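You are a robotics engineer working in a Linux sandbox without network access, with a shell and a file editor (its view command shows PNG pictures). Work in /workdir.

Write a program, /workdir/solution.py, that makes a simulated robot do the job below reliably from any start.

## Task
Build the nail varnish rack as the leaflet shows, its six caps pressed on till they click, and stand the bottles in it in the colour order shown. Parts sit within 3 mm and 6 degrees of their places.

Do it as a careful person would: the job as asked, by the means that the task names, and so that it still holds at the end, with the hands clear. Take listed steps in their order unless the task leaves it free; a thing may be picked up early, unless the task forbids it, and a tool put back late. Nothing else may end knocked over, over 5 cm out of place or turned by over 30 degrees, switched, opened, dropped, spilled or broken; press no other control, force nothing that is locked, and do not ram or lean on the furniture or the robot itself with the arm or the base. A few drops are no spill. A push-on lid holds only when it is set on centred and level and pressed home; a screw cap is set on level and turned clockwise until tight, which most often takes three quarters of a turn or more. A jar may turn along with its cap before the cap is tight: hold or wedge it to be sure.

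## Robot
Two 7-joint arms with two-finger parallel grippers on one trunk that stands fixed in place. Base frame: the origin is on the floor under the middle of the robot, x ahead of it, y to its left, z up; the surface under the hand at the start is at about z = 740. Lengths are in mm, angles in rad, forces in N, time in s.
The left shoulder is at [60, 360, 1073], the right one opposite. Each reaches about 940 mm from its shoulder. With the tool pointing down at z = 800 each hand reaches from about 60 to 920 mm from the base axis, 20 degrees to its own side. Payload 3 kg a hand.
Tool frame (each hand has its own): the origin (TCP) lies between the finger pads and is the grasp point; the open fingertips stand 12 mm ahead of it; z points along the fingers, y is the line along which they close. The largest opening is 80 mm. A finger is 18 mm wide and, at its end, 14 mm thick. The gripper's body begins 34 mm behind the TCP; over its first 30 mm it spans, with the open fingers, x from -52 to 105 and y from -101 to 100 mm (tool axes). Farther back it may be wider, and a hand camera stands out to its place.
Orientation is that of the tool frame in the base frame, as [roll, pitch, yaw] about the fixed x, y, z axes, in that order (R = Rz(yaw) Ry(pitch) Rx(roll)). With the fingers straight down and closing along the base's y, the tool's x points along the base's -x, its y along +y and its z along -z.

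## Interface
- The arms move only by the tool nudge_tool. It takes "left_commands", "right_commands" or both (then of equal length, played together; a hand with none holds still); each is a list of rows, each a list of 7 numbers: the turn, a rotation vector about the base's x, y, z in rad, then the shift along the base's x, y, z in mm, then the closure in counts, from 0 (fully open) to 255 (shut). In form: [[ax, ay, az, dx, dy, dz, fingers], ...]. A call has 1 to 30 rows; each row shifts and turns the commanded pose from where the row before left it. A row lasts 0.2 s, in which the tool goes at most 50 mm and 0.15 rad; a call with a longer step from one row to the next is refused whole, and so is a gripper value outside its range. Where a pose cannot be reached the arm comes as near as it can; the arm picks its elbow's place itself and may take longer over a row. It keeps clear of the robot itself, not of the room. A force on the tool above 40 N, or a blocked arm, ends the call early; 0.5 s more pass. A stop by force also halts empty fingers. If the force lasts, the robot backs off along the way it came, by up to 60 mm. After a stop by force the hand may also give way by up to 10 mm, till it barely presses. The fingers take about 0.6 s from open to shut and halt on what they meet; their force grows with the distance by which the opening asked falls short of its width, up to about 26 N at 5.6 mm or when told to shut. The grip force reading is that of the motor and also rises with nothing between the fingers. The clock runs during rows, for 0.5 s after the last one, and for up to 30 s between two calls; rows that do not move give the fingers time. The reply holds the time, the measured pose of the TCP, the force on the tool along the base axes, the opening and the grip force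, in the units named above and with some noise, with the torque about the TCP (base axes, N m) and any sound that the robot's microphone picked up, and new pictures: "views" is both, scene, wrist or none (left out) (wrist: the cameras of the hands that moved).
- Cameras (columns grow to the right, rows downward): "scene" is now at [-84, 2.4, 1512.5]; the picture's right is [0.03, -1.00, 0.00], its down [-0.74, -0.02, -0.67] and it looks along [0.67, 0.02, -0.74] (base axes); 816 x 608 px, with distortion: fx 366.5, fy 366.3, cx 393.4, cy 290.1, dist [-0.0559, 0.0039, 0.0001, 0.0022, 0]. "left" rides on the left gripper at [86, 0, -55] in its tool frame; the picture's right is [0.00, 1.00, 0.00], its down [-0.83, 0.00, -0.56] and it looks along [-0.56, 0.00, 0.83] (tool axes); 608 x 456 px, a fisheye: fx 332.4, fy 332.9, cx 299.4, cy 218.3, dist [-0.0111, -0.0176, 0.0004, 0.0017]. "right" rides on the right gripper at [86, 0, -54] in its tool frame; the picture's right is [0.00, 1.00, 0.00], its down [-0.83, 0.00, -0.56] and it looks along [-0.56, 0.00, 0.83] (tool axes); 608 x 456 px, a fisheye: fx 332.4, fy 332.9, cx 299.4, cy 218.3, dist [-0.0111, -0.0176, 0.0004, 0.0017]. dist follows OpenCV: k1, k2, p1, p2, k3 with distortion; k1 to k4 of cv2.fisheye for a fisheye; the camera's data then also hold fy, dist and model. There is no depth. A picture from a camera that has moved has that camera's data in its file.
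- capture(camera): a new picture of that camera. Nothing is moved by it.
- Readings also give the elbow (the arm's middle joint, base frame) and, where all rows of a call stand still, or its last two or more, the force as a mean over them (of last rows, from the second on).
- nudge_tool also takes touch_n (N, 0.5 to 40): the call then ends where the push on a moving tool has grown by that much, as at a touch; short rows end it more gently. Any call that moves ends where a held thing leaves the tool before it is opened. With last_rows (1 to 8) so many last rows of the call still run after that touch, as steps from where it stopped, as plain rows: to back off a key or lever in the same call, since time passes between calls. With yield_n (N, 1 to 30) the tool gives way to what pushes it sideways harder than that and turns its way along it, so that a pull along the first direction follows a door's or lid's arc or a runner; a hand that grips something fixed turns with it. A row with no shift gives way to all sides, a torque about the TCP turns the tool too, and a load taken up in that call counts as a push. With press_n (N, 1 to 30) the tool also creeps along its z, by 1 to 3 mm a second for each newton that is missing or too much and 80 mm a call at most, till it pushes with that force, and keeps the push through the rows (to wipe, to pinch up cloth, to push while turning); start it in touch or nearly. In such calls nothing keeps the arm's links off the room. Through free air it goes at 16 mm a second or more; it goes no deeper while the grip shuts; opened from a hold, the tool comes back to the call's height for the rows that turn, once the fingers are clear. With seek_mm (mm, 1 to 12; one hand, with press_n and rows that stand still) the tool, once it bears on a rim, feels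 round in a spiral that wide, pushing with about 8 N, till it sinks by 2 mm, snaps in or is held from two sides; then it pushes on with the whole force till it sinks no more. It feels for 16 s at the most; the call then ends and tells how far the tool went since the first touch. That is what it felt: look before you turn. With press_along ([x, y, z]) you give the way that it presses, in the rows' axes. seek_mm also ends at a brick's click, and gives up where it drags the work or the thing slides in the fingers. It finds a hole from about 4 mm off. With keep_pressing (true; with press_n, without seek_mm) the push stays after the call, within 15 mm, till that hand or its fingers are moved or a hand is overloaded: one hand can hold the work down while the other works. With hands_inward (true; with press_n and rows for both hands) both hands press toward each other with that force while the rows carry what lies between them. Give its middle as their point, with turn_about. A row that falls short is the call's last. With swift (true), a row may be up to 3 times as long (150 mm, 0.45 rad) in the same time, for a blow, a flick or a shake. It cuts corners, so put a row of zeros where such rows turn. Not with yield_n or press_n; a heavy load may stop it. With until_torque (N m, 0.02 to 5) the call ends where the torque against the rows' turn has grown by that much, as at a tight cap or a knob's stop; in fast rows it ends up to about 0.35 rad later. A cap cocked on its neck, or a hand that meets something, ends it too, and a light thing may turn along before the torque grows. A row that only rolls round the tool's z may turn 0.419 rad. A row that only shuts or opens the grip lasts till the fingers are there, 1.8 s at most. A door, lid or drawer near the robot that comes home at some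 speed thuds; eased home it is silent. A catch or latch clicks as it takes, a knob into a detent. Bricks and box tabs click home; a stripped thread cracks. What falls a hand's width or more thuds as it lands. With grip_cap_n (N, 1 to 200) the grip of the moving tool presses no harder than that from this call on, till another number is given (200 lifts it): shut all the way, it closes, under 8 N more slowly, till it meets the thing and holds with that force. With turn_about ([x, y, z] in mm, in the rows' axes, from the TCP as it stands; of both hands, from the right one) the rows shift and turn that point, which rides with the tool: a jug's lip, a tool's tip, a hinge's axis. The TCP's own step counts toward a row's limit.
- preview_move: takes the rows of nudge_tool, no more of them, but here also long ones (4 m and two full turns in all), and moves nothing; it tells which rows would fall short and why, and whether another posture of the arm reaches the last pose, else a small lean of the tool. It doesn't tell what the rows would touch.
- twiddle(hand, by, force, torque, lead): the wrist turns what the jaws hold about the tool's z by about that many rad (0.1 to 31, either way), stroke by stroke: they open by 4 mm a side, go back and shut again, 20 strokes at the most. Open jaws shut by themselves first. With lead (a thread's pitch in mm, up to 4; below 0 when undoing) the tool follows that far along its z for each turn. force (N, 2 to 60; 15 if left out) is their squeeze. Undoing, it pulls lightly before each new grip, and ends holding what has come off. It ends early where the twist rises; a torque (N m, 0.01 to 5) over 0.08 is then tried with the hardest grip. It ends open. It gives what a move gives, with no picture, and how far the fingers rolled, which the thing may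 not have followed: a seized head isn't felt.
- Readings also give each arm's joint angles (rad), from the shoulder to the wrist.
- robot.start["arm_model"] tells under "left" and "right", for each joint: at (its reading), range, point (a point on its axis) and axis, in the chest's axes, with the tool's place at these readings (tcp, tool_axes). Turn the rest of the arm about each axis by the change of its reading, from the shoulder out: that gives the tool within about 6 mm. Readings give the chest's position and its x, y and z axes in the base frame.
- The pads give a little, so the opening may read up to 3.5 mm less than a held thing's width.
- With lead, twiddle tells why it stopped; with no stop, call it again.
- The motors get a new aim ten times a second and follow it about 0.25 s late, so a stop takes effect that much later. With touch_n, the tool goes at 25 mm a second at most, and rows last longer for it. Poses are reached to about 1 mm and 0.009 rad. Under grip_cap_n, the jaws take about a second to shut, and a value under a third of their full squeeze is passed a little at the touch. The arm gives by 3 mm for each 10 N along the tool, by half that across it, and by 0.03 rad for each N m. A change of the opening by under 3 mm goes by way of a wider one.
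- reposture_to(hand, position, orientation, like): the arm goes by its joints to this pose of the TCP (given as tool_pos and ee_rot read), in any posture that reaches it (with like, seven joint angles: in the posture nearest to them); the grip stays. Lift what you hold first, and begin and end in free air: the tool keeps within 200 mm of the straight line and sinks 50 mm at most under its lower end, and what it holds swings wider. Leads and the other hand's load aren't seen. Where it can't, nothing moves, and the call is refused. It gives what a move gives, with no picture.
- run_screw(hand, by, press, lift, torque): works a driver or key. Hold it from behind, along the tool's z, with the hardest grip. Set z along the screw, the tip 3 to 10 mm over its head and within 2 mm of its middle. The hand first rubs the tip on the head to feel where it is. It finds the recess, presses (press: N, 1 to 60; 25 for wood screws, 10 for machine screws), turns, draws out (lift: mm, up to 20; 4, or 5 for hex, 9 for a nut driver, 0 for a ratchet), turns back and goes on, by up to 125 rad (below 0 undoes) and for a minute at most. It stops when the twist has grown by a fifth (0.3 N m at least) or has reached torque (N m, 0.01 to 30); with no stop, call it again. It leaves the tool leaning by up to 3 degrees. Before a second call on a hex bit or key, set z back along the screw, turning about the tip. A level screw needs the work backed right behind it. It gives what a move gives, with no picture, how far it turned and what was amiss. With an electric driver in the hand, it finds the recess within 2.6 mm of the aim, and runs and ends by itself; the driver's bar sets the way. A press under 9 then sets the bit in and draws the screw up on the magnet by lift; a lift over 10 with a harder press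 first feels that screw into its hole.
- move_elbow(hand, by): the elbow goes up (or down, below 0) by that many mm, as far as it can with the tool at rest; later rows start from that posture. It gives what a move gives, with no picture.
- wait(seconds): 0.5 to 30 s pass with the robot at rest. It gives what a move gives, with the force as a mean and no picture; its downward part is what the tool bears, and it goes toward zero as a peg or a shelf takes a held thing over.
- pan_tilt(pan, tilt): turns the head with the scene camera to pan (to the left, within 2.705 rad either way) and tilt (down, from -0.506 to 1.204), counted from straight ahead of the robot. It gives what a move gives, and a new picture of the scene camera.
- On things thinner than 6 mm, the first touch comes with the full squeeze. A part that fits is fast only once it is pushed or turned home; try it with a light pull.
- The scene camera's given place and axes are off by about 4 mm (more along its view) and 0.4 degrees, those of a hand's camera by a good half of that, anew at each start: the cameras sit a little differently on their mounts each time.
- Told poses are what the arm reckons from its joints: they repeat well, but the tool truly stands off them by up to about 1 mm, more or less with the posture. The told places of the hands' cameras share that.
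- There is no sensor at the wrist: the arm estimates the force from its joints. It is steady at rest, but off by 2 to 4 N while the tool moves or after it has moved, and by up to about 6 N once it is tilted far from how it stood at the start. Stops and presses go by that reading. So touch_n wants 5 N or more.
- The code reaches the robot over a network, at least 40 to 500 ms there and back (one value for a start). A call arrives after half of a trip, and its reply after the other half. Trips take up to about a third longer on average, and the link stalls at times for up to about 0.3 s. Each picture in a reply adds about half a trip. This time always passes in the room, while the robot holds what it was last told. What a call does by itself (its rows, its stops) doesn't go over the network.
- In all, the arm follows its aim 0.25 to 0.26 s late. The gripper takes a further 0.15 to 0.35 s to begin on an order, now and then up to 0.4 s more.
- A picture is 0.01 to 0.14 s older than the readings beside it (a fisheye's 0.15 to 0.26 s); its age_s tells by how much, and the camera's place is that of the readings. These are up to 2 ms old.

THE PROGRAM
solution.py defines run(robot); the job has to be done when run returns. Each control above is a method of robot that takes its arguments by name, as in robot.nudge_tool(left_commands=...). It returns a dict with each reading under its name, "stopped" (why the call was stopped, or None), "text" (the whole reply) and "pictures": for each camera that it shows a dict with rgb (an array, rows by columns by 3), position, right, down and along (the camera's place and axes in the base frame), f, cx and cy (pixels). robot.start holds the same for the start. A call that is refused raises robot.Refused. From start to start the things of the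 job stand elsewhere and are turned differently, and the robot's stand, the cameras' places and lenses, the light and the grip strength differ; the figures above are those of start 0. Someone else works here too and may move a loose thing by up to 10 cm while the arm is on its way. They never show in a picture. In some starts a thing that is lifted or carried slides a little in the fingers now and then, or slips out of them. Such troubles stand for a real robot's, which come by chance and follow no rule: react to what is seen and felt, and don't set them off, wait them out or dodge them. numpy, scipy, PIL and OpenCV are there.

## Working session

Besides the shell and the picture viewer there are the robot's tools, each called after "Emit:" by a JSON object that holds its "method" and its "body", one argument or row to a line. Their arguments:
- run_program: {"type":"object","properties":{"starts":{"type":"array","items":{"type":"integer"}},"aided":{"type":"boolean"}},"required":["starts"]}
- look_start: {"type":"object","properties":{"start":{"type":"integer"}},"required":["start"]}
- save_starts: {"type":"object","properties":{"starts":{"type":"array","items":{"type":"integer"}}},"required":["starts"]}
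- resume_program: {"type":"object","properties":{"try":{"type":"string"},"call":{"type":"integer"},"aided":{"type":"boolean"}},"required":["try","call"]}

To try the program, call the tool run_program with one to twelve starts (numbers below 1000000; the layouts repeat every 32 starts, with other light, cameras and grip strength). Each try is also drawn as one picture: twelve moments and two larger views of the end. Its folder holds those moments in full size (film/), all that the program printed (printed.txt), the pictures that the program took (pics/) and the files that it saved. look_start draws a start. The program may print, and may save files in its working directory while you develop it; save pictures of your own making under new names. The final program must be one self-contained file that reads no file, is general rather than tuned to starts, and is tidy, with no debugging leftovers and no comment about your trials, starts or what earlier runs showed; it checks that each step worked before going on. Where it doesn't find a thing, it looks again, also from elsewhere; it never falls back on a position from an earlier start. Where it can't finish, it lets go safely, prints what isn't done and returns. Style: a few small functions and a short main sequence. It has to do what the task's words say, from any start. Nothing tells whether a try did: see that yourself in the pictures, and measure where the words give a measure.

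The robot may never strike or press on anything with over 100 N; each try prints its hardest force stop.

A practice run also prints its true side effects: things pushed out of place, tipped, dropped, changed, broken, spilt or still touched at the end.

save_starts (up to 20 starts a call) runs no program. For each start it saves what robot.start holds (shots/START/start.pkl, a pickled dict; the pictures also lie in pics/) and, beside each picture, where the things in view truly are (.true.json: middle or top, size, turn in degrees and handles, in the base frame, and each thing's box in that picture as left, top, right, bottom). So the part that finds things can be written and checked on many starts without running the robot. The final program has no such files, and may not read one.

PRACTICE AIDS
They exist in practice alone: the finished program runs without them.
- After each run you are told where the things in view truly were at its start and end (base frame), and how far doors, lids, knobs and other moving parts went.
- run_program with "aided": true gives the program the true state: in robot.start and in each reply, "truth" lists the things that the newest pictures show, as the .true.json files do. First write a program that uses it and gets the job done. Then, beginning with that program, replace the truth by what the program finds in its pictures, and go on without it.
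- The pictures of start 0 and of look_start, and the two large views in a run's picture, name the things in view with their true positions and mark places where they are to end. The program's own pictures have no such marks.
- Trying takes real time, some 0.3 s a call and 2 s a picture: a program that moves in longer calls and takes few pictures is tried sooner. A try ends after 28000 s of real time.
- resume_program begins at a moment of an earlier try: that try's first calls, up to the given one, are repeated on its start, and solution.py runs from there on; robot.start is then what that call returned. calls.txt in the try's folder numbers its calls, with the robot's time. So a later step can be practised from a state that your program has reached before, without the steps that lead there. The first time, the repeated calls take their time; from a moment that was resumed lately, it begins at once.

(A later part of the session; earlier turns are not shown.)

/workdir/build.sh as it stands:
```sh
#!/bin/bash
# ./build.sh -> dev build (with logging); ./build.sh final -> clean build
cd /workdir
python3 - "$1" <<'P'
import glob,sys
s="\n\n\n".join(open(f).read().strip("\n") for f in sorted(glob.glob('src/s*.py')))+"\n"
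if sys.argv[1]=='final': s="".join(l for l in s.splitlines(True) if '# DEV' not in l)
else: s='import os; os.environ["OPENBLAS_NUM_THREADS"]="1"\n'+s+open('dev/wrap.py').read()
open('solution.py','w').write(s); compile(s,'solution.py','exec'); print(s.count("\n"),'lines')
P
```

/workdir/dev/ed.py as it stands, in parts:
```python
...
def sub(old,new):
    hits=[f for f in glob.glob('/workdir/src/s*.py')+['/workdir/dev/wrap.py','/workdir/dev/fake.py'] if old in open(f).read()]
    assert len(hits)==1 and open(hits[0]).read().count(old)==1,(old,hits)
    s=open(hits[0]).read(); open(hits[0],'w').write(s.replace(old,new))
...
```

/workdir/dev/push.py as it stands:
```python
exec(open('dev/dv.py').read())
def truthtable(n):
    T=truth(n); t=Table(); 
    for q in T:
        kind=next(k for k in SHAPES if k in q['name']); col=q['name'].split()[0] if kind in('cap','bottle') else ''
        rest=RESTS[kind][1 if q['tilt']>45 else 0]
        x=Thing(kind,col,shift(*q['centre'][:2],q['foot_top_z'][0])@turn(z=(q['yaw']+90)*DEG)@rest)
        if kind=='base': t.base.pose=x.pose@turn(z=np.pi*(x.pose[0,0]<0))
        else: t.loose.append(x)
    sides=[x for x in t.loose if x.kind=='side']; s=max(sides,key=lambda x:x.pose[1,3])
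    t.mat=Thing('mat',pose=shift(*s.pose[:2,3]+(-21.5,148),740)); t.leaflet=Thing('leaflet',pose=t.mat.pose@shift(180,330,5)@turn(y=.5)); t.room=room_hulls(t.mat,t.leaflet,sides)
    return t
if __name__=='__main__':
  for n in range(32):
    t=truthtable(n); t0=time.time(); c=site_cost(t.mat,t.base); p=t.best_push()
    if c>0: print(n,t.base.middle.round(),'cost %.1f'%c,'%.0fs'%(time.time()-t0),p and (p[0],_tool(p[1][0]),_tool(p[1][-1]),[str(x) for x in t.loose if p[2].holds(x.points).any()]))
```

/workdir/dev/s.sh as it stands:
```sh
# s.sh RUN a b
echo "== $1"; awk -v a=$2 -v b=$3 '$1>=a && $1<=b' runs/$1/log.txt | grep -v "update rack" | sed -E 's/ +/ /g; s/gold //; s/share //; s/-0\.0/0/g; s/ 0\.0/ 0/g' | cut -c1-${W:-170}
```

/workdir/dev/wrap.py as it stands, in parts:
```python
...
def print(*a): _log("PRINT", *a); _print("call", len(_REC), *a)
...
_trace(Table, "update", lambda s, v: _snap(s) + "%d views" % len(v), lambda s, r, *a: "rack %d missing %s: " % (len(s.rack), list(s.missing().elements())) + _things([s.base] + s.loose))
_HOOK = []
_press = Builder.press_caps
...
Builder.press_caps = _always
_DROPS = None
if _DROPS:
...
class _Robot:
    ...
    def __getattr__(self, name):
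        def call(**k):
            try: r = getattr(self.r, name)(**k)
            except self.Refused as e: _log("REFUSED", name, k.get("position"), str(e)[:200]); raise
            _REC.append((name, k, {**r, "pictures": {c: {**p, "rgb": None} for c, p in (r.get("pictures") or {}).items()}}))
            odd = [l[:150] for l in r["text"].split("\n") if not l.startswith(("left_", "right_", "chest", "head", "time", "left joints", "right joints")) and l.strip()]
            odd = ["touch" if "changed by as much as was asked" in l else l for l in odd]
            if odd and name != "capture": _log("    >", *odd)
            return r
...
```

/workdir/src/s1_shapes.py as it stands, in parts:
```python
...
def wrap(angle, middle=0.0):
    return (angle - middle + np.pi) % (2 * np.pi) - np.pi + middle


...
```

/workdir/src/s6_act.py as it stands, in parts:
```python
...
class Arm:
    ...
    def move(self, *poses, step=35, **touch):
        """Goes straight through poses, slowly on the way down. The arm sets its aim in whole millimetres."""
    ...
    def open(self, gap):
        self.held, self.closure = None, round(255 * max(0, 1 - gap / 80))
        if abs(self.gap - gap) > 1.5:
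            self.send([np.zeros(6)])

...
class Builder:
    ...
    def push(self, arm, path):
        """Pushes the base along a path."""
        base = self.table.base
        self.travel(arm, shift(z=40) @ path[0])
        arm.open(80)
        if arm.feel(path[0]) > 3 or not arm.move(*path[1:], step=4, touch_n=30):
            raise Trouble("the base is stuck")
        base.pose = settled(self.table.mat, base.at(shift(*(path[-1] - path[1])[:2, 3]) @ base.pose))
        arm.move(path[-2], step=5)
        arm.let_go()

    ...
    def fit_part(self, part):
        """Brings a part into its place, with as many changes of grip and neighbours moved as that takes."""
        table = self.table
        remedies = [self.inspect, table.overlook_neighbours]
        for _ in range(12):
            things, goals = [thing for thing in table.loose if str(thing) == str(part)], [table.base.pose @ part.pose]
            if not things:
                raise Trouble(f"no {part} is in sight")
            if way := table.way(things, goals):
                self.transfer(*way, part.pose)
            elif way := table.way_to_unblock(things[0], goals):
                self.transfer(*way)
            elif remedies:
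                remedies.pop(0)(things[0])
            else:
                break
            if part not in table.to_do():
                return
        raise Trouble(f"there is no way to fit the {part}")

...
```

```bash
cd /workdir && W=150 bash dev/s.sh 020_start191 0 104 | grep -v "examine\|check_hold"; for r in runs/020_* runs/016_*; do grep "fit aim base\|find_rack" $r/log.txt | sed -E 's/.*ERR \[([^]]*)\].*/\1/' | awk -v r=$r '{if($3>m)m=$3; if($3<n)n=$3} END{printf "%s z %.1f..%.1f; ", substr(r,6), n, m}'; done
```

```text
== 020_start191
0 build 
4 fit find_mat mat 1 0.75 [1.4 0.6 0] [0.0 0 -0.1] at [668.4 -77.4 740.0] T0 
28 update 8 views
28 fit find_mat mat 1 0.56 [2.3 0.9 0] [0 0 -0.1] at [669.3 -80.1 740.0] T0 
28 fit find_rack base 1 0.64 [39.4 -76.2 7.4] [-0.1 -0.1 -0.2] at [689.4 -76.2 747.4] T0 ERR [1.4 -1.2 1.4] T0 yaw -0.2
28 transfer yellow bottle right aside cost 14.0 w17 [932.7 -130.0 811.2] tilt -50 yaw -180 -> [404.2 -288.6 811.5] tilt -50 yaw 15
53 lower short 0.5 off [-0.1 -0.3] F [-1.6 -0.2 4.1] gap 15.7
56 transfer cap right aside cost 3.6 w16 [792.8 -74.2 762.2] tilt -10 yaw -180 -> [390.2 -88.8 756.8] tilt -10 yaw 45
76 > touch
76 lower short 0.4 off [0.1 -0.1] F [-0.6 -2.1 1.8] gap 15.1
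79 transfer side right SEAT cost 3.8 w10 [721.6 -274.5 825.4] tilt 0 yaw 0 -> [722.5 12.0 837.4] tilt 0 yaw -0
95 fit aim base 1 0.55 [-3.8 4.0 0.2] [0 0 0.1] at [685.6 -72.2 747.8] T0 ERR [-2.4 2.8 1.8] T0 yaw -0.1
97 fit aim base 1 0.53 [0.4 0.1 0.6] [0 0 0.1] at [686.0 -72.1 748.5] T0 ERR [-2.0 2.9 2.5] T0 yaw +0.0
99 > touch
99 lower short 5.9 off [0.2 0.1] F [-1.0 0.5 1.6] gap 9.8
100 fit aim base 1 0.56 [-0.7 -0.1 0.2] [0 0 -0.2] at [685.4 -72.2 748.7] T0 ERR [-2.7 2.9 2.7] T0 yaw -0.2
102 fit aim base 1 0.52 [-0.3 0.3 0.4] [0 0 0.1] at [685.1 -71.9 749.1] T0 ERR [-2.9 3.2 3.1] T0 yaw -0.1
104 > touch
104 lower short 3.4 off [1.2 0.9] F [-1.4 -0.5 -0.2] gap 9.8
020_start182 z 0.0..1.4; 020_start186 z -0.4..1.4; 020_start188 z -0.6..1.1; 020_start190 z -0.8..1.0; 020_start191 z -1.1..3.5; 020_start194 z -0.7..1.1; 020_start197 z -0.3..1.1; 020_start198 z -0.8..1.0; 020_start199 z -0.3..2.5; 020_start203 z -1.1..0.6; 020_start208 z -1.5..0.4; 020_start215 z -0.3..1.2; 016_start161 z -1.1..1.9; 016_start162 z 0.0..2.3; 016_start165 z 0.0..2.8; 016_start167 z -0.7..1.1; 016_start168 z -0.8..1.0; 016_start169 z -1.0..1.9; 016_start171 z -1.9..0.7; 016_start172 z -0.4..0.8; 016_start173 z -0.7..0.6; 016_start174 z -1.0..0.9; 016_start175 z 0.0..2.0; 016_start180 z -0.7..1.5; 
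```

```bash
cd /workdir && cat src/s2_vision.py
```

```text
# ---------------------------------------------------------------- pictures

MOUNT = shift(86, 0, -54.3) @ turn(y=-34.35 * DEG) @ turn(z=90 * DEG)  # a hand camera in its tool frame


class View:
    """A picture with its camera's lens and pose, and the hand that is in the way."""

    def __init__(self, picture, pose=None, hand=None):
        if pose is None:
            pose = shift(*picture["position"])
            pose[:3, :3] = np.transpose([picture[axis] for axis in ("right", "down", "along")])
        self.pose, self.hand, self.rgb = pose, hand, np.asarray(picture["rgb"], np.uint8)
        self.focal = np.array([picture["f"], picture.get("fy", picture["f"])])
        self.centre = np.array([picture["cx"], picture["cy"]])
        self.dist = np.r_[picture.get("dist", ()), np.zeros(5)]
        self.fisheye = picture.get("model") == "fisheye"

    @property
    def eye(self):
        return self.pose[:3, 3]

    def moved(self, pose):
        view = copy.copy(self)
        view.pose, view.hand = pose, None
        return view

    def pixels(self, points):
        q, k = (points - self.eye) @ self.pose[:3, :3], self.dist
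        if self.fisheye:
            r = np.hypot(q[..., 0], q[..., 1]) + 1e-9
            angle = np.minimum(np.arctan2(r, q[..., 2]), 1.4)
            flat = q[..., :2] * (angle * np.polyval([*k[3::-1], 1], angle ** 2) / r)[..., None]
        else:
            flat = np.clip(q[..., :2] / np.maximum(q[..., 2:], 1), -1.6, 1.6)
            r2, skew = (flat ** 2).sum(-1, keepdims=True), k[[3, 2]]
            flat = flat * (np.polyval([k[4], k[1], k[0], 1], r2) + 2 * (flat @ skew)[..., None]) + r2 * skew
        return flat * self.focal + self.centre

    def shows(self, pixels):
        inside = ((pixels > 3) & (pixels < np.array(self.rgb.shape[1::-1]) - 4)).all(-1)
        return inside & (norm(pixels - self.centre, axis=-1) < (self.focal[0] * 0.95 if self.fisheye else np.inf))

    def hidden(self, points, things):
        """Which points have one of the things between them and the camera."""
        rays, hidden = unit(self.eye - points), np.zeros(len(points), bool)
        for thing in [*things, *([self.hand] if self.hand else [])]:
            near = np.flatnonzero(~hidden & (norm(np.cross(thing.middle - points, rays), axis=1) < thing.shape.radius))
            hidden[near] = thing.shape.crossed(carry(inv(thing.pose), points[near] + rays[near]), carry(inv(thing.pose), self.eye))
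        return hidden

    def outline(self, things, others):
        """The points and tangents of the things' edges that this view shows."""
        points, tangents = [], []
        for thing in things:
            edges = thing.shape.outline(carry(inv(thing.pose), self.eye))
            points.append(carry(thing.pose, edges[:, :3]))
            tangents.append(edges[:, 3:] @ thing.pose[:3, :3].T)
        points, tangents = np.vstack(points), np.vstack(tangents)
        keep = self.shows(self.pixels(points)) & (norm(np.cross(unit(points - self.eye), tangents), axis=1) > 0.3)
        keep[keep] = ~self.hidden(points[keep], [*things, *others])
        return points[keep], tangents[keep]

    def likeness(self, colour):
        """How much each pixel looks like the colour, from 0 to 1."""
        rgb = cv2.GaussianBlur(np.float32(self.rgb), (0, 0), 0.7) + 1
        grey = rgb[::4, ::4].reshape(-1, 3)
        grey = grey[(grey.min(1) > 0.72 * grey.max(1)) & (grey.max(1) > 40)]
        hue, saturation, value = cv2.split(cv2.cvtColor(rgb / np.median(grey, axis=0), cv2.COLOR_RGB2HSV))
        if colour == "black":
            return ramp(value, 0.45, 0.25) * ramp(value * saturation, 0.2, 0.1)
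        if colour == "white":
            return ramp(value, 0.35, 0.9) * ramp(saturation, 0.3, 0.15)
        near = ramp(abs((hue - HUES[colour] + 180) % 360 - 180), *((11, 5) if 20 < HUES[colour] < 60 else (18, 10)))
        vivid = ramp(saturation, 0.25, 0.4) if colour == "pink" else ramp(saturation, 0.55, 0.75)
        return near * np.maximum(vivid * ramp(value * saturation, 0.14, 0.3), ramp(value * saturation, 0.6, 0.8))

    def free_of(self, things):
        """A mask of the pixels that show neither the things nor the hand."""
        grid = np.indices(self.rgb.shape[1::-1]).T
        mask = np.ascontiguousarray(self.shows(grid), np.uint8)
        for thing in [*things, *([self.hand] if self.hand else [])]:
            for hull in thing.shape.hulls:
                if thing.shape.boxes and len(hull) == 8:
                    faces = [np.linspace(hull[face], hull[np.roll(face, -1)], 8, axis=1).reshape(-1, 3) for face in BOX_FACES]
                else:
                    faces = [hull[cv2.convexHull(np.float32(self.pixels(carry(thing.pose, hull))), returnPoints=False)[:, 0]]]
                for face in faces:
                    cv2.fillPoly(mask, [np.int32(self.pixels(carry(thing.pose, face)).round())], 0)
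        return np.float32(cv2.erode(mask, np.ones((5, 5))))


RING = np.array([turn(z=angle * DEG)[:3, 1] for angle in range(0, 360, 30)])
BOX_FACES = np.array([[0, 1, 3, 2], [4, 5, 7, 6], [0, 1, 5, 4], [2, 3, 7, 6], [0, 2, 6, 4], [1, 3, 7, 5]])
LIGHT = np.float32(np.linspace(0, 1, 256) ** 2.2)  # blurred edges keep their place only in linear light
CONTRASTS = np.float32([[0.33, 0.34, 0.33], [1.2, -1.2, 0], [0.7, 0.7, -1.4]])  # brightness and two of colour


def ramp(values, nothing, full):
    return np.clip((values - nothing) / (full - nothing), 0, 1)


def sample(image, pixels):
    return cv2.remap(image, np.float32(pixels), None, cv2.INTER_LINEAR, borderMode=cv2.BORDER_REPLICATE)


# ---------------------------------------------------------------- fitting shapes to the edges in pictures

FINE = 0.5  # px between the samples across an edge


def edge_profiles(view, things, others, frame, spread):
    """For each edge point in sight: how it moves across its edge with the pose, and the contrast there."""
    points, tangents = view.outline(things, others)
    if len(points) < 4:
        return None
    pixels = view.pixels(points)
    along = unit(view.pixels(points + 0.1 * tangents) - pixels)
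    across = along[:, ::-1] * (1, -1)
    axes = frame[:3, :3].T
    motions = [*axes, *(np.cross(axis, points - frame[:3, 3]) for axis in axes)]
    slopes = np.transpose([((view.pixels(points + 1e-3 * m) - pixels) * across).sum(1) * 1e3 for m in motions]) * spread
    line = pixels[:, None] + np.arange(-62, 63)[:, None] * FINE * across[:, None]
    image = cv2.LUT(view.rgb, LIGHT)
    light = np.mean([sample(image, line + d * along[:, None]) for d in (-1.5, 0, 1.5)], axis=0)
    colours, level = light @ CONTRASTS.T, cv2.dilate(light.max(-1), np.ones((1, 17)))[:, 2:-2] + 0.005
    return slopes, 50 * norm(colours[:, 4:] + colours[:, 3:-1] - colours[:, 1:-3] - colours[:, :-4], axis=-1) / level ** 0.55


def likeliest_move(slopes, contrast, offset):
    """A random search for the move that lays the most points on edges."""
    strength = contrast / (contrast + 6)
    strength = np.float32(strength * contrast / (cv2.dilate(contrast, np.ones((1, 9))) + 1e-6))
    random, best = np.random.default_rng(0), np.zeros(6)
    rows, reach = np.arange(len(slopes))[::1 + len(slopes) // 500], np.median(norm(slopes, axis=1))
    for blur in (0.3, 0.2, 0.15, 0.1, 0.07, 0.05, 0.03, 0.02):
        soft = cv2.GaussianBlur(strength, (0, 1), max(1.0, blur * reach / FINE))
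        sizes = np.where(random.random((800, 6)) < 0.2 + 2 * blur, 1.6, 3 * blur) * np.linspace(0, 1, 800)[:, None] ** 0.5
        moves = best + sizes * random.standard_normal(sizes.shape)
        columns = np.clip(np.rint(moves @ slopes[rows].T / FINE).astype(int) + soft.shape[1] // 2, 0, soft.shape[1] - 1)
        best = moves[np.argmax(soft[rows, columns].mean(1) * (1 - 0.008 * ((moves + offset) ** 2).sum(1)))]
    return best


def nearest_edges(contrast, expected):
    """The place (px) and strength (0 to 1) of the best edge near each expected place."""
    before, here, after = contrast[:, :-2], contrast[:, 1:-1], contrast[:, 2:]
    between = 0.5 * (after - before) / np.maximum(2 * here - before - after, 1e-3)
    places = (np.arange(here.shape[1]) - here.shape[1] // 2 + np.clip(between, -0.5, 0.5)) * FINE
    strength = (here >= before) * (here > after) * here ** 2 / (here ** 2 + 16)
    best = np.arange(len(here)), np.argmax(strength * np.exp(-((places - expected[:, None]) / 2.5) ** 2), axis=1)
    return places[best], strength[best]


def fit(things, views, others, spread, frame=None):
    """Fits things, as one rigid body, to pictures. `spread` tells how far they may be off along and about the
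    axes of `frame`. Gives the move that corrects their poses and the share of their edges that was found; edges
    that all run one way count for little."""
    frame = shift(*things[0].middle) if frame is None else frame
    spread = np.array(spread) * (1, 1, 1, DEG, DEG, DEG)
    offset, move, share = np.zeros(6), np.eye(4), 0.0
    for searching in (True, True, False):
        moved = [thing.at(move @ thing.pose) for thing in things]
        profiles = [p for p in (edge_profiles(view, moved, others, frame, spread) for view in views) if p]
        if not profiles:
            return move, 0.0
        slopes, contrast = (np.vstack(part) for part in zip(*profiles))
        step = likeliest_move(slopes, contrast, offset) if searching else np.zeros(6)
        for _ in range(6):
            places, strength = nearest_edges(contrast, slopes @ step)
            weights = strength / (1 + ((places - slopes @ step) / 1.2) ** 2) ** 2
            step = np.linalg.solve((slopes.T * weights) @ slopes + np.eye(6), slopes.T @ (weights * places) - offset)
        facing = (unit(slopes[:, :2] / spread[:2]) @ RING[:6, :2].T) ** 2
        offset, share = offset + step, min(weights.sum() / (len(weights) + 4), *1.25 * weights @ facing / (facing.sum(0) + 2))
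        move = frame @ shift(*(offset * spread)[:3]) @ turn(*(offset * spread)[3:]) @ inv(frame)
    return move, share


def hole_seen(view, thing):
    """1 where a cap's hole faces the camera and shows dark, -1 where it ought to and doesn't, else 0."""
    if thing.kind != "cap" or thing.pose[:3, 2] @ unit(view.eye - thing.middle) > -0.35:
        return 0
    inner, outer = np.median(sample(view.rgb[..., 1], view.pixels(carry(thing.pose, np.array([1.5 * RING, 5.8 * RING])))), axis=1)
    return 1 if inner < 0.7 * outer else -1


def refit(things, views, others, spread, frame=None, guesses=()):
    """Moves things to where the pictures show them, trying further guesses at the pose of the first one too.
    Gives the share of their edges that was found."""
    others, fitted = [other for other in others if other not in things], []
    for pose in (things[0].pose, *guesses):
        jump = pose @ inv(things[0].pose)
        move, share = fit([thing.at(jump @ thing.pose) for thing in things], views, others, spread, frame)
        merit = share + 0.015 * (not fitted) + 0.08 * sum(hole_seen(view, things[0].at(move @ pose)) for view in views[:1])
        fitted.append((merit, share, move @ jump))
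    _, share, move = max(fitted, key=lambda result: result[0])
    for thing in things:
        thing.pose = move @ thing.pose
    return share


PAD_CORNERS = ((8.7, 1.5, 9.2), (8.7, 9.4, 9.4), (10.5, 8.4, -6.4), (8.7, 7.55, -6.7), (-6.5, 7.15, -7.0), (-8, 0.8, -6.1))


def pad_edges(gap):
    """The outline of the two black finger pads, as a thing in the tool frame."""
    shape = Shape([(0, 0, 0.1, 0.1, 0, 0.1)], step=0.7)
    shape.edges = np.zeros((0, 6))
    for side in (1, -1):
        corners = (np.array(PAD_CORNERS) + (0, gap / 2, 0)) * (1, side, 1)
        for a, b in zip(corners, corners[1:]):
            points = shape.spaced(a, b, norm(b - a))[1:-1]
            shape.edges = np.r_[shape.edges, np.c_[points, np.tile(unit(b - a), (len(points), 1))]]
    return Thing("pads", pose=np.eye(4), shape=shape)


def camera_mount(views):
    """Where a hand's camera truly sits, from how it sees the pads of the open fingers."""
    fitted = []
    for y, z in itertools.product((-2.5, 0, 2.5), (-4, 0, 4)):
        guess = MOUNT @ shift(0, y, z)
        move, share = fit([pad_edges(80)], [view.moved(guess) for view in views], [], (2, 2, 2, 0.01, 0.01, 0.05), guess)
        fitted.append((share, inv(move) @ guess))
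    return max(fitted, key=lambda pair: pair[0])[1]
```

```bash
cd /workdir && cat tab.py | head -40; cat > dev/mover.py <<'E'
import glob,re,numpy as np
for r in sorted(glob.glob('runs/01[456]_*')+glob.glob('runs/02*')):
    try: L=open(r+'/log.txt').read().split('\n')
    except: continue
    out=[];last=None;pend=None;prev=[]
    for l in L:
        m=re.match(r'(\d+) transfer (.*?) (left|right) \w+ cost \S+ w\d+ \[(\S+) (\S+)',l)
        if m: last=(m[2],float(m[4]),float(m[5]))
        if 'Trouble' in l and ("isn't where" in l or 'missed' in l or 'met something' in l or 'slipped' in l): pend=(l.split()[0],'SLIP' if 'slipped' in l else 'miss',last)
        if 'update rack' in l:
            cur=[(n,float(x),float(y),float(z)) for n,x,y,z in re.findall(r'(\w+) (-?\d+),(-?\d+),(\d+)',l)]
            if pend and pend[2]:
                name=pend[2][0].split()[0]
                new=[c for c in cur if c[0]==name and all(np.hypot(c[1]-p[1],c[2]-p[2])>12 for p in prev if p[0]==name)]
                new.sort(key=lambda c:np.hypot(c[1]-pend[2][1],c[2]-pend[2][2]))
                out.append('%s %s %s (%d,%d)->%s'%(pend[0],pend[1],name,pend[2][1],pend[2][2],'%d,%d,%d'%new[0][1:] if new else '-'))
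            pend=None;prev=cur
    print(r[5:].replace('_start',':'),' | '.join(out))
E
python3 dev/mover.py
```

```text
import json,glob,pickle
def truth(s):
    out={}
    for c in ['scene','left','right']:
        for t in json.load(open(f'shots/{s}/pics/000_{c}.true.json'))['things']:
            out[(t['name'],tuple(t['centre']))]=t
    return list(out.values())
if __name__=='__main__':
  for s in range(32):
    T=truth(s)
    print('==',s,end=' ')
    for key in ['base','side','shelf','cap']:
        print(key,' '.join('(%d,%d,%d y%d%s)'%(*t['centre'],t['yaw'],' T%d'%t['tilt'] if t['tilt'] else '') for t in T if key in t['name']),end=' | ')
    print('tilted',[(t['name'][:4],t['centre'],t['tilt']) for t in T if 'bottle' in t['name'] and t['tilt']], 'nb',sum('bottle' in t['name'] for t in T),[t['name'] for t in T if not any(k in t['name'] for k in ['base','side','shelf','cap','bottle'])])
  print({(t['name'],tuple(t['size'])) for s in range(32) for t in truth(s)})
014:102 
014:114 143 miss shelf (626,206)->563,220,749
014:117 
014:119 
014:120 
014:125 199 miss gold (789,168)->-
014:96 
014:99 
015:100 534 miss purple (463,-18)->458,-113,755
015:106 140 SLIP shelf (520,108)->-
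015:108 44 SLIP side (716,-32)->563,105,753 | 148 miss side (579,150)->- | 226 miss side (537,438)->491,-175,800 | 368 miss side (537,438)->492,-136,798
015:109 162 SLIP shelf (547,391)->591,332,753 | 224 SLIP shelf (429,395)->491,401,745 | 261 miss shelf (490,424)->- | 339 miss shelf (491,377)->- | 417 miss shelf (490,424)->- | 495 miss shelf (491,376)->-
015:110 
015:112 228 miss shelf (771,335)->715,339,752
015:113 212 SLIP shelf (504,264)->-
015:115 
015:121 
015:123 42 SLIP green (855,46)->854,43,755
015:149 410 miss gold (558,100)->- | 721 SLIP white (623,-234)->629,-230,760
015:157 
016:161 192 miss gold (703,267)->635,275,753
016:162 243 SLIP shelf (535,272)->-
016:165 
016:167 
016:168 
016:169 218 SLIP shelf (634,479)->642,124,788 | 322 SLIP shelf (721,385)->- | 614 miss gold (558,-142)->669,-209,752
016:171 
016:172 
016:173 332 miss gold (671,263)->740,299,753
016:174 196 miss gold (747,520)->691,544,747
016:175 116 miss shelf (519,355)->423,382,749
016:180 60 miss gold (795,-27)->790,3,753
020:182 135 SLIP side (721,-78)->666,217,763
020:186 
020:188 155 miss gold (742,443)->702,483,747
020:190 181 miss gold (592,104)->662,152,753
020:191 
020:194 
020:197 339 miss gold (653,478)->715,531,747
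020:198 
020:199 
020:203 
020:208 274 SLIP shelf (688,334)->-
020:215 34 miss gold (837,-35)->919,-4,746 | 197 miss shelf (721,186)->- | 313 SLIP gold (779,220)->718,77,753
```

```bash
cd /workdir && cat dev/ed.py && python3 - <<'E'
exec(open('dev/ed.py').read())
import inspect
E
python3 - <<'E'
p='/workdir/src/s6_act.py'; s=open(p).read()
a="        arm.move(path[-2], step=5)\n"; assert a in s
s=s.replace(a,"        arm.move(path[-2] @ inv(path[-1]) @ arm.pose, step=5)\n")
a="                remedies.pop(0)(things[0])\n"; assert a in s
s=s.replace(a,"                with contextlib.suppress(Trouble):\n                    remedies.pop(0)(things[0])\n")
open(p,'w').write(s)
p='/workdir/dev/wrap.py'; s=open(p).read()
i=s.index("_HOOK = []"); j=s.index("_DROPS = None")
s=s[:i]+s[j:]
s=s.replace("_DROPS = None",'_DROPS = {"side":4,"shelf":4,"cap":7,"bottle":10}')
s=s.replace('''odd = ["touch" if''','''odd = [l for l in odd if not l.startswith("stops so far")]
            odd = ["touch" if''')
open(p,'w').write(s)
E
./build.sh; cat dev/fakes.sh; timeout 500 bash dev/fakes.sh 16 3 2>&1 | tail
```

```text
import glob
def sub(old,new):
    hits=[f for f in glob.glob('/workdir/src/s*.py')+['/workdir/dev/wrap.py','/workdir/dev/fake.py'] if old in open(f).read()]
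    assert len(hits)==1 and open(hits[0]).read().count(old)==1,(old,hits)
    s=open(hits[0]).read(); open(hits[0],'w').write(s.replace(old,new))
def between(a,b,new):
    hits=[f for f in glob.glob('/workdir/src/s*.py') if a in open(f).read()]
    assert len(hits)==1,(a,hits)
    s=open(hits[0]).read(); i=s.index(a); j=s.index(b,i) if b else len(s); open(hits[0],'w').write(s[:i]+new+s[j:])
1641 lines
echo "$@" | tr ' ' '\n' | xargs -P2 -I{} sh -c 'python3 dev/fake.py {} > /tmp/k{}.txt 2>&1'
for n in "$@"; do echo "== $n: $(grep -c transfer /tmp/k$n.txt) transfers; $(tail -1 /tmp/k$n.txt | cut -c1-100)"; grep -E "cost (1[0-9]|[2-9][0-9])|push|PRINT Tr" /tmp/k$n.txt | sed -E 's/transfer //; s/\.[0-9]([] ])/\1/g' | cut -c1-130 | head -${H:-5}; done
== 16: 7 transfers; 435 transfer pink bottle right SEAT cost 6.8 w18 [894.3 -139.8 796.8] tilt -30 yaw -180 -> [770.4 59
23 push left [885 77 763] tilt -30 yaw 179 -> [815 78 763] tilt -30 yaw 179
== 3: 8 transfers; 412 transfer blue bottle right SEAT cost 10.8 w18 [424.6 -127.6 760.5] tilt -45 yaw -45 -> [618.1 -3
34 push right [432 -76 754] tilt 0 yaw 29 -> [511 -32 760] tilt 0 yaw 29
397 blue bottle right relay cost 13 w18 [425 -213 754] tilt -0 yaw -2 -> [420 -123 754] tilt 0 yaw 135
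412 blue bottle right SEAT cost 10 w18 [424 -127 760] tilt -45 yaw -45 -> [618 -33 876] tilt 45 yaw 134 900.4000000000185
```

```bash
cd /workdir && cut -c1-150 /tmp/k16.txt | head -20; cat dev/fake.py
```

```text
Trouble: TEST drop side.
Trouble: TEST drop shelf.
Trouble: TEST drop gold cap.
Trouble: TEST drop green bottle.
The rack is built and filled.
real 53 cpu 47
0 transfer white bottle left aside cost 9.1 w18 [920.2 137.9 796.4] tilt -45 yaw 180 -> [398.0 80.0 797.0] tilt -45 yaw -15
23 push left [885.6 77.1 763.1] tilt -30 yaw 179 -> [815.6 78.7 763.1] tilt -30 yaw 179
37 transfer gold cap left aside cost 3.0 w16 [778.7 197.7 760.4] tilt -0 yaw -75 -> [418.0 190.0 755.0] tilt 0 yaw -60
53 transfer side left SEAT cost 5.2 w10 [769.9 -78.3 824.2] tilt -30 yaw 180 -> [757.5 148.1 835.5] tilt -30 yaw 179
65 DROP side [765.0 39.8 875.0] tilt -27 yaw 179
68 transfer side left aside cost 3.6 w10 [766.4 39.8 875.8] tilt 7 yaw -1 -> [450.3 -50.0 819.9] tilt 10 yaw -0
176 DROP shelf [628.4 240.2 899.8] tilt 2 yaw -4
179 transfer shelf left SEAT cost 4.7 w44 [580.6 243.3 897.6] tilt 2 yaw -4 -> [771.5 107.8 852.5] tilt 0 yaw -91
251 DROP gold cap [636.2 69.8 874.3] tilt 9 yaw 7
361 DROP green bottle [525.1 -84.8 945.1] tilt -2 yaw 84
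416 transfer purple bottle right SEAT cost 4.8 w18 [542.6 -364.4 797.1] tilt -20 yaw -0 -> [771.5 107.8 899.0] tilt -20 yaw -151
435 transfer pink bottle right SEAT cost 6.8 w18 [894.3 -139.8 796.8] tilt -30 yaw -180 -> [770.4 59.8 899.0] tilt -30 yaw -151 868.8000000000162
# dry run of planning with a perfect kinematic robot and known things: fake.py LAYOUT | RUN CALL
__name__='x'; exec(open('dev/push.py').read())
class Fake:
    replay=1
    class Refused(Exception): pass
    def __init__(s): s.T={'left':shift(602,285,1072)@DOWN,'right':shift(642,-189,1018)@DOWN}; s.g={h:80 for h in HANDS}; s.t=0; s.start=s.reply()
    def reply(s):
        r={'stopped':None,'text':'time snap'}
        for h in HANDS: r.update({h+'_tool_pos':s.T[h][:3,3].copy(),h+'_ee_rot':Rotation.from_matrix(s.T[h][:3,:3]).as_euler('xyz'),h+'_finger_gap':s.g[h],h+'_joint angles':[0]*7,h+'_contact_force':[0,0,0]})
        return r
    def reposture_to(s,hand,position,orientation,like):
        s.T[hand]=shift(*position); s.T[hand][:3,:3]=Rotation.from_euler('xyz',orientation).as_matrix(); s.t+=2; LEGS.append((hand,s.T[hand].copy(),like)); return s.reply()
    def nudge_tool(s,left_commands=None,right_commands=None,**k):
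        h='left' if left_commands else 'right'; s.t+=.8
        for r in left_commands or right_commands:
            assert norm(r[:3])<=.15 and norm(r[3:6])<=50,r
            s.T[h][:3,:3]=turn(*r[:3])[:3,:3]@s.T[h][:3,:3]; s.T[h][:3,3]+=r[3:6]; s.g[h]=80*(1-r[6]/255) if r[6]<255 else W[0]; s.t+=.2
        return s.reply()
LEGS=[]; W=[0]; _p=Builder.pick
def pick(s,a,t,tr): W[0]=tr.width; return _p(s,a,t,tr)
Builder.pick=pick; Arm.look=lambda s:None; refit_resting=refit=lambda *a,**k:.9
a=sys.argv[1]
TAB=loadtable(a,int(sys.argv[2])) if 'start' in a else maketable(*pickle.load(open(f'tables/{a}.pkl','rb'))) if os.path.exists(f'tables/{a}.pkl') else truthtable(int(a))
exec(os.environ.get('EDIT',''))
def survey(s,*a): s.table=TAB
Builder.survey=survey
R=Fake(); run(R); _print("\n".join(l for l in _LOG if ' lower' not in l and not ('SEAT cost 3' in l) and 'build' not in l),R.t)
pickle.dump(LEGS,open(f'/tmp/legs_{a}.pkl','wb'))
```

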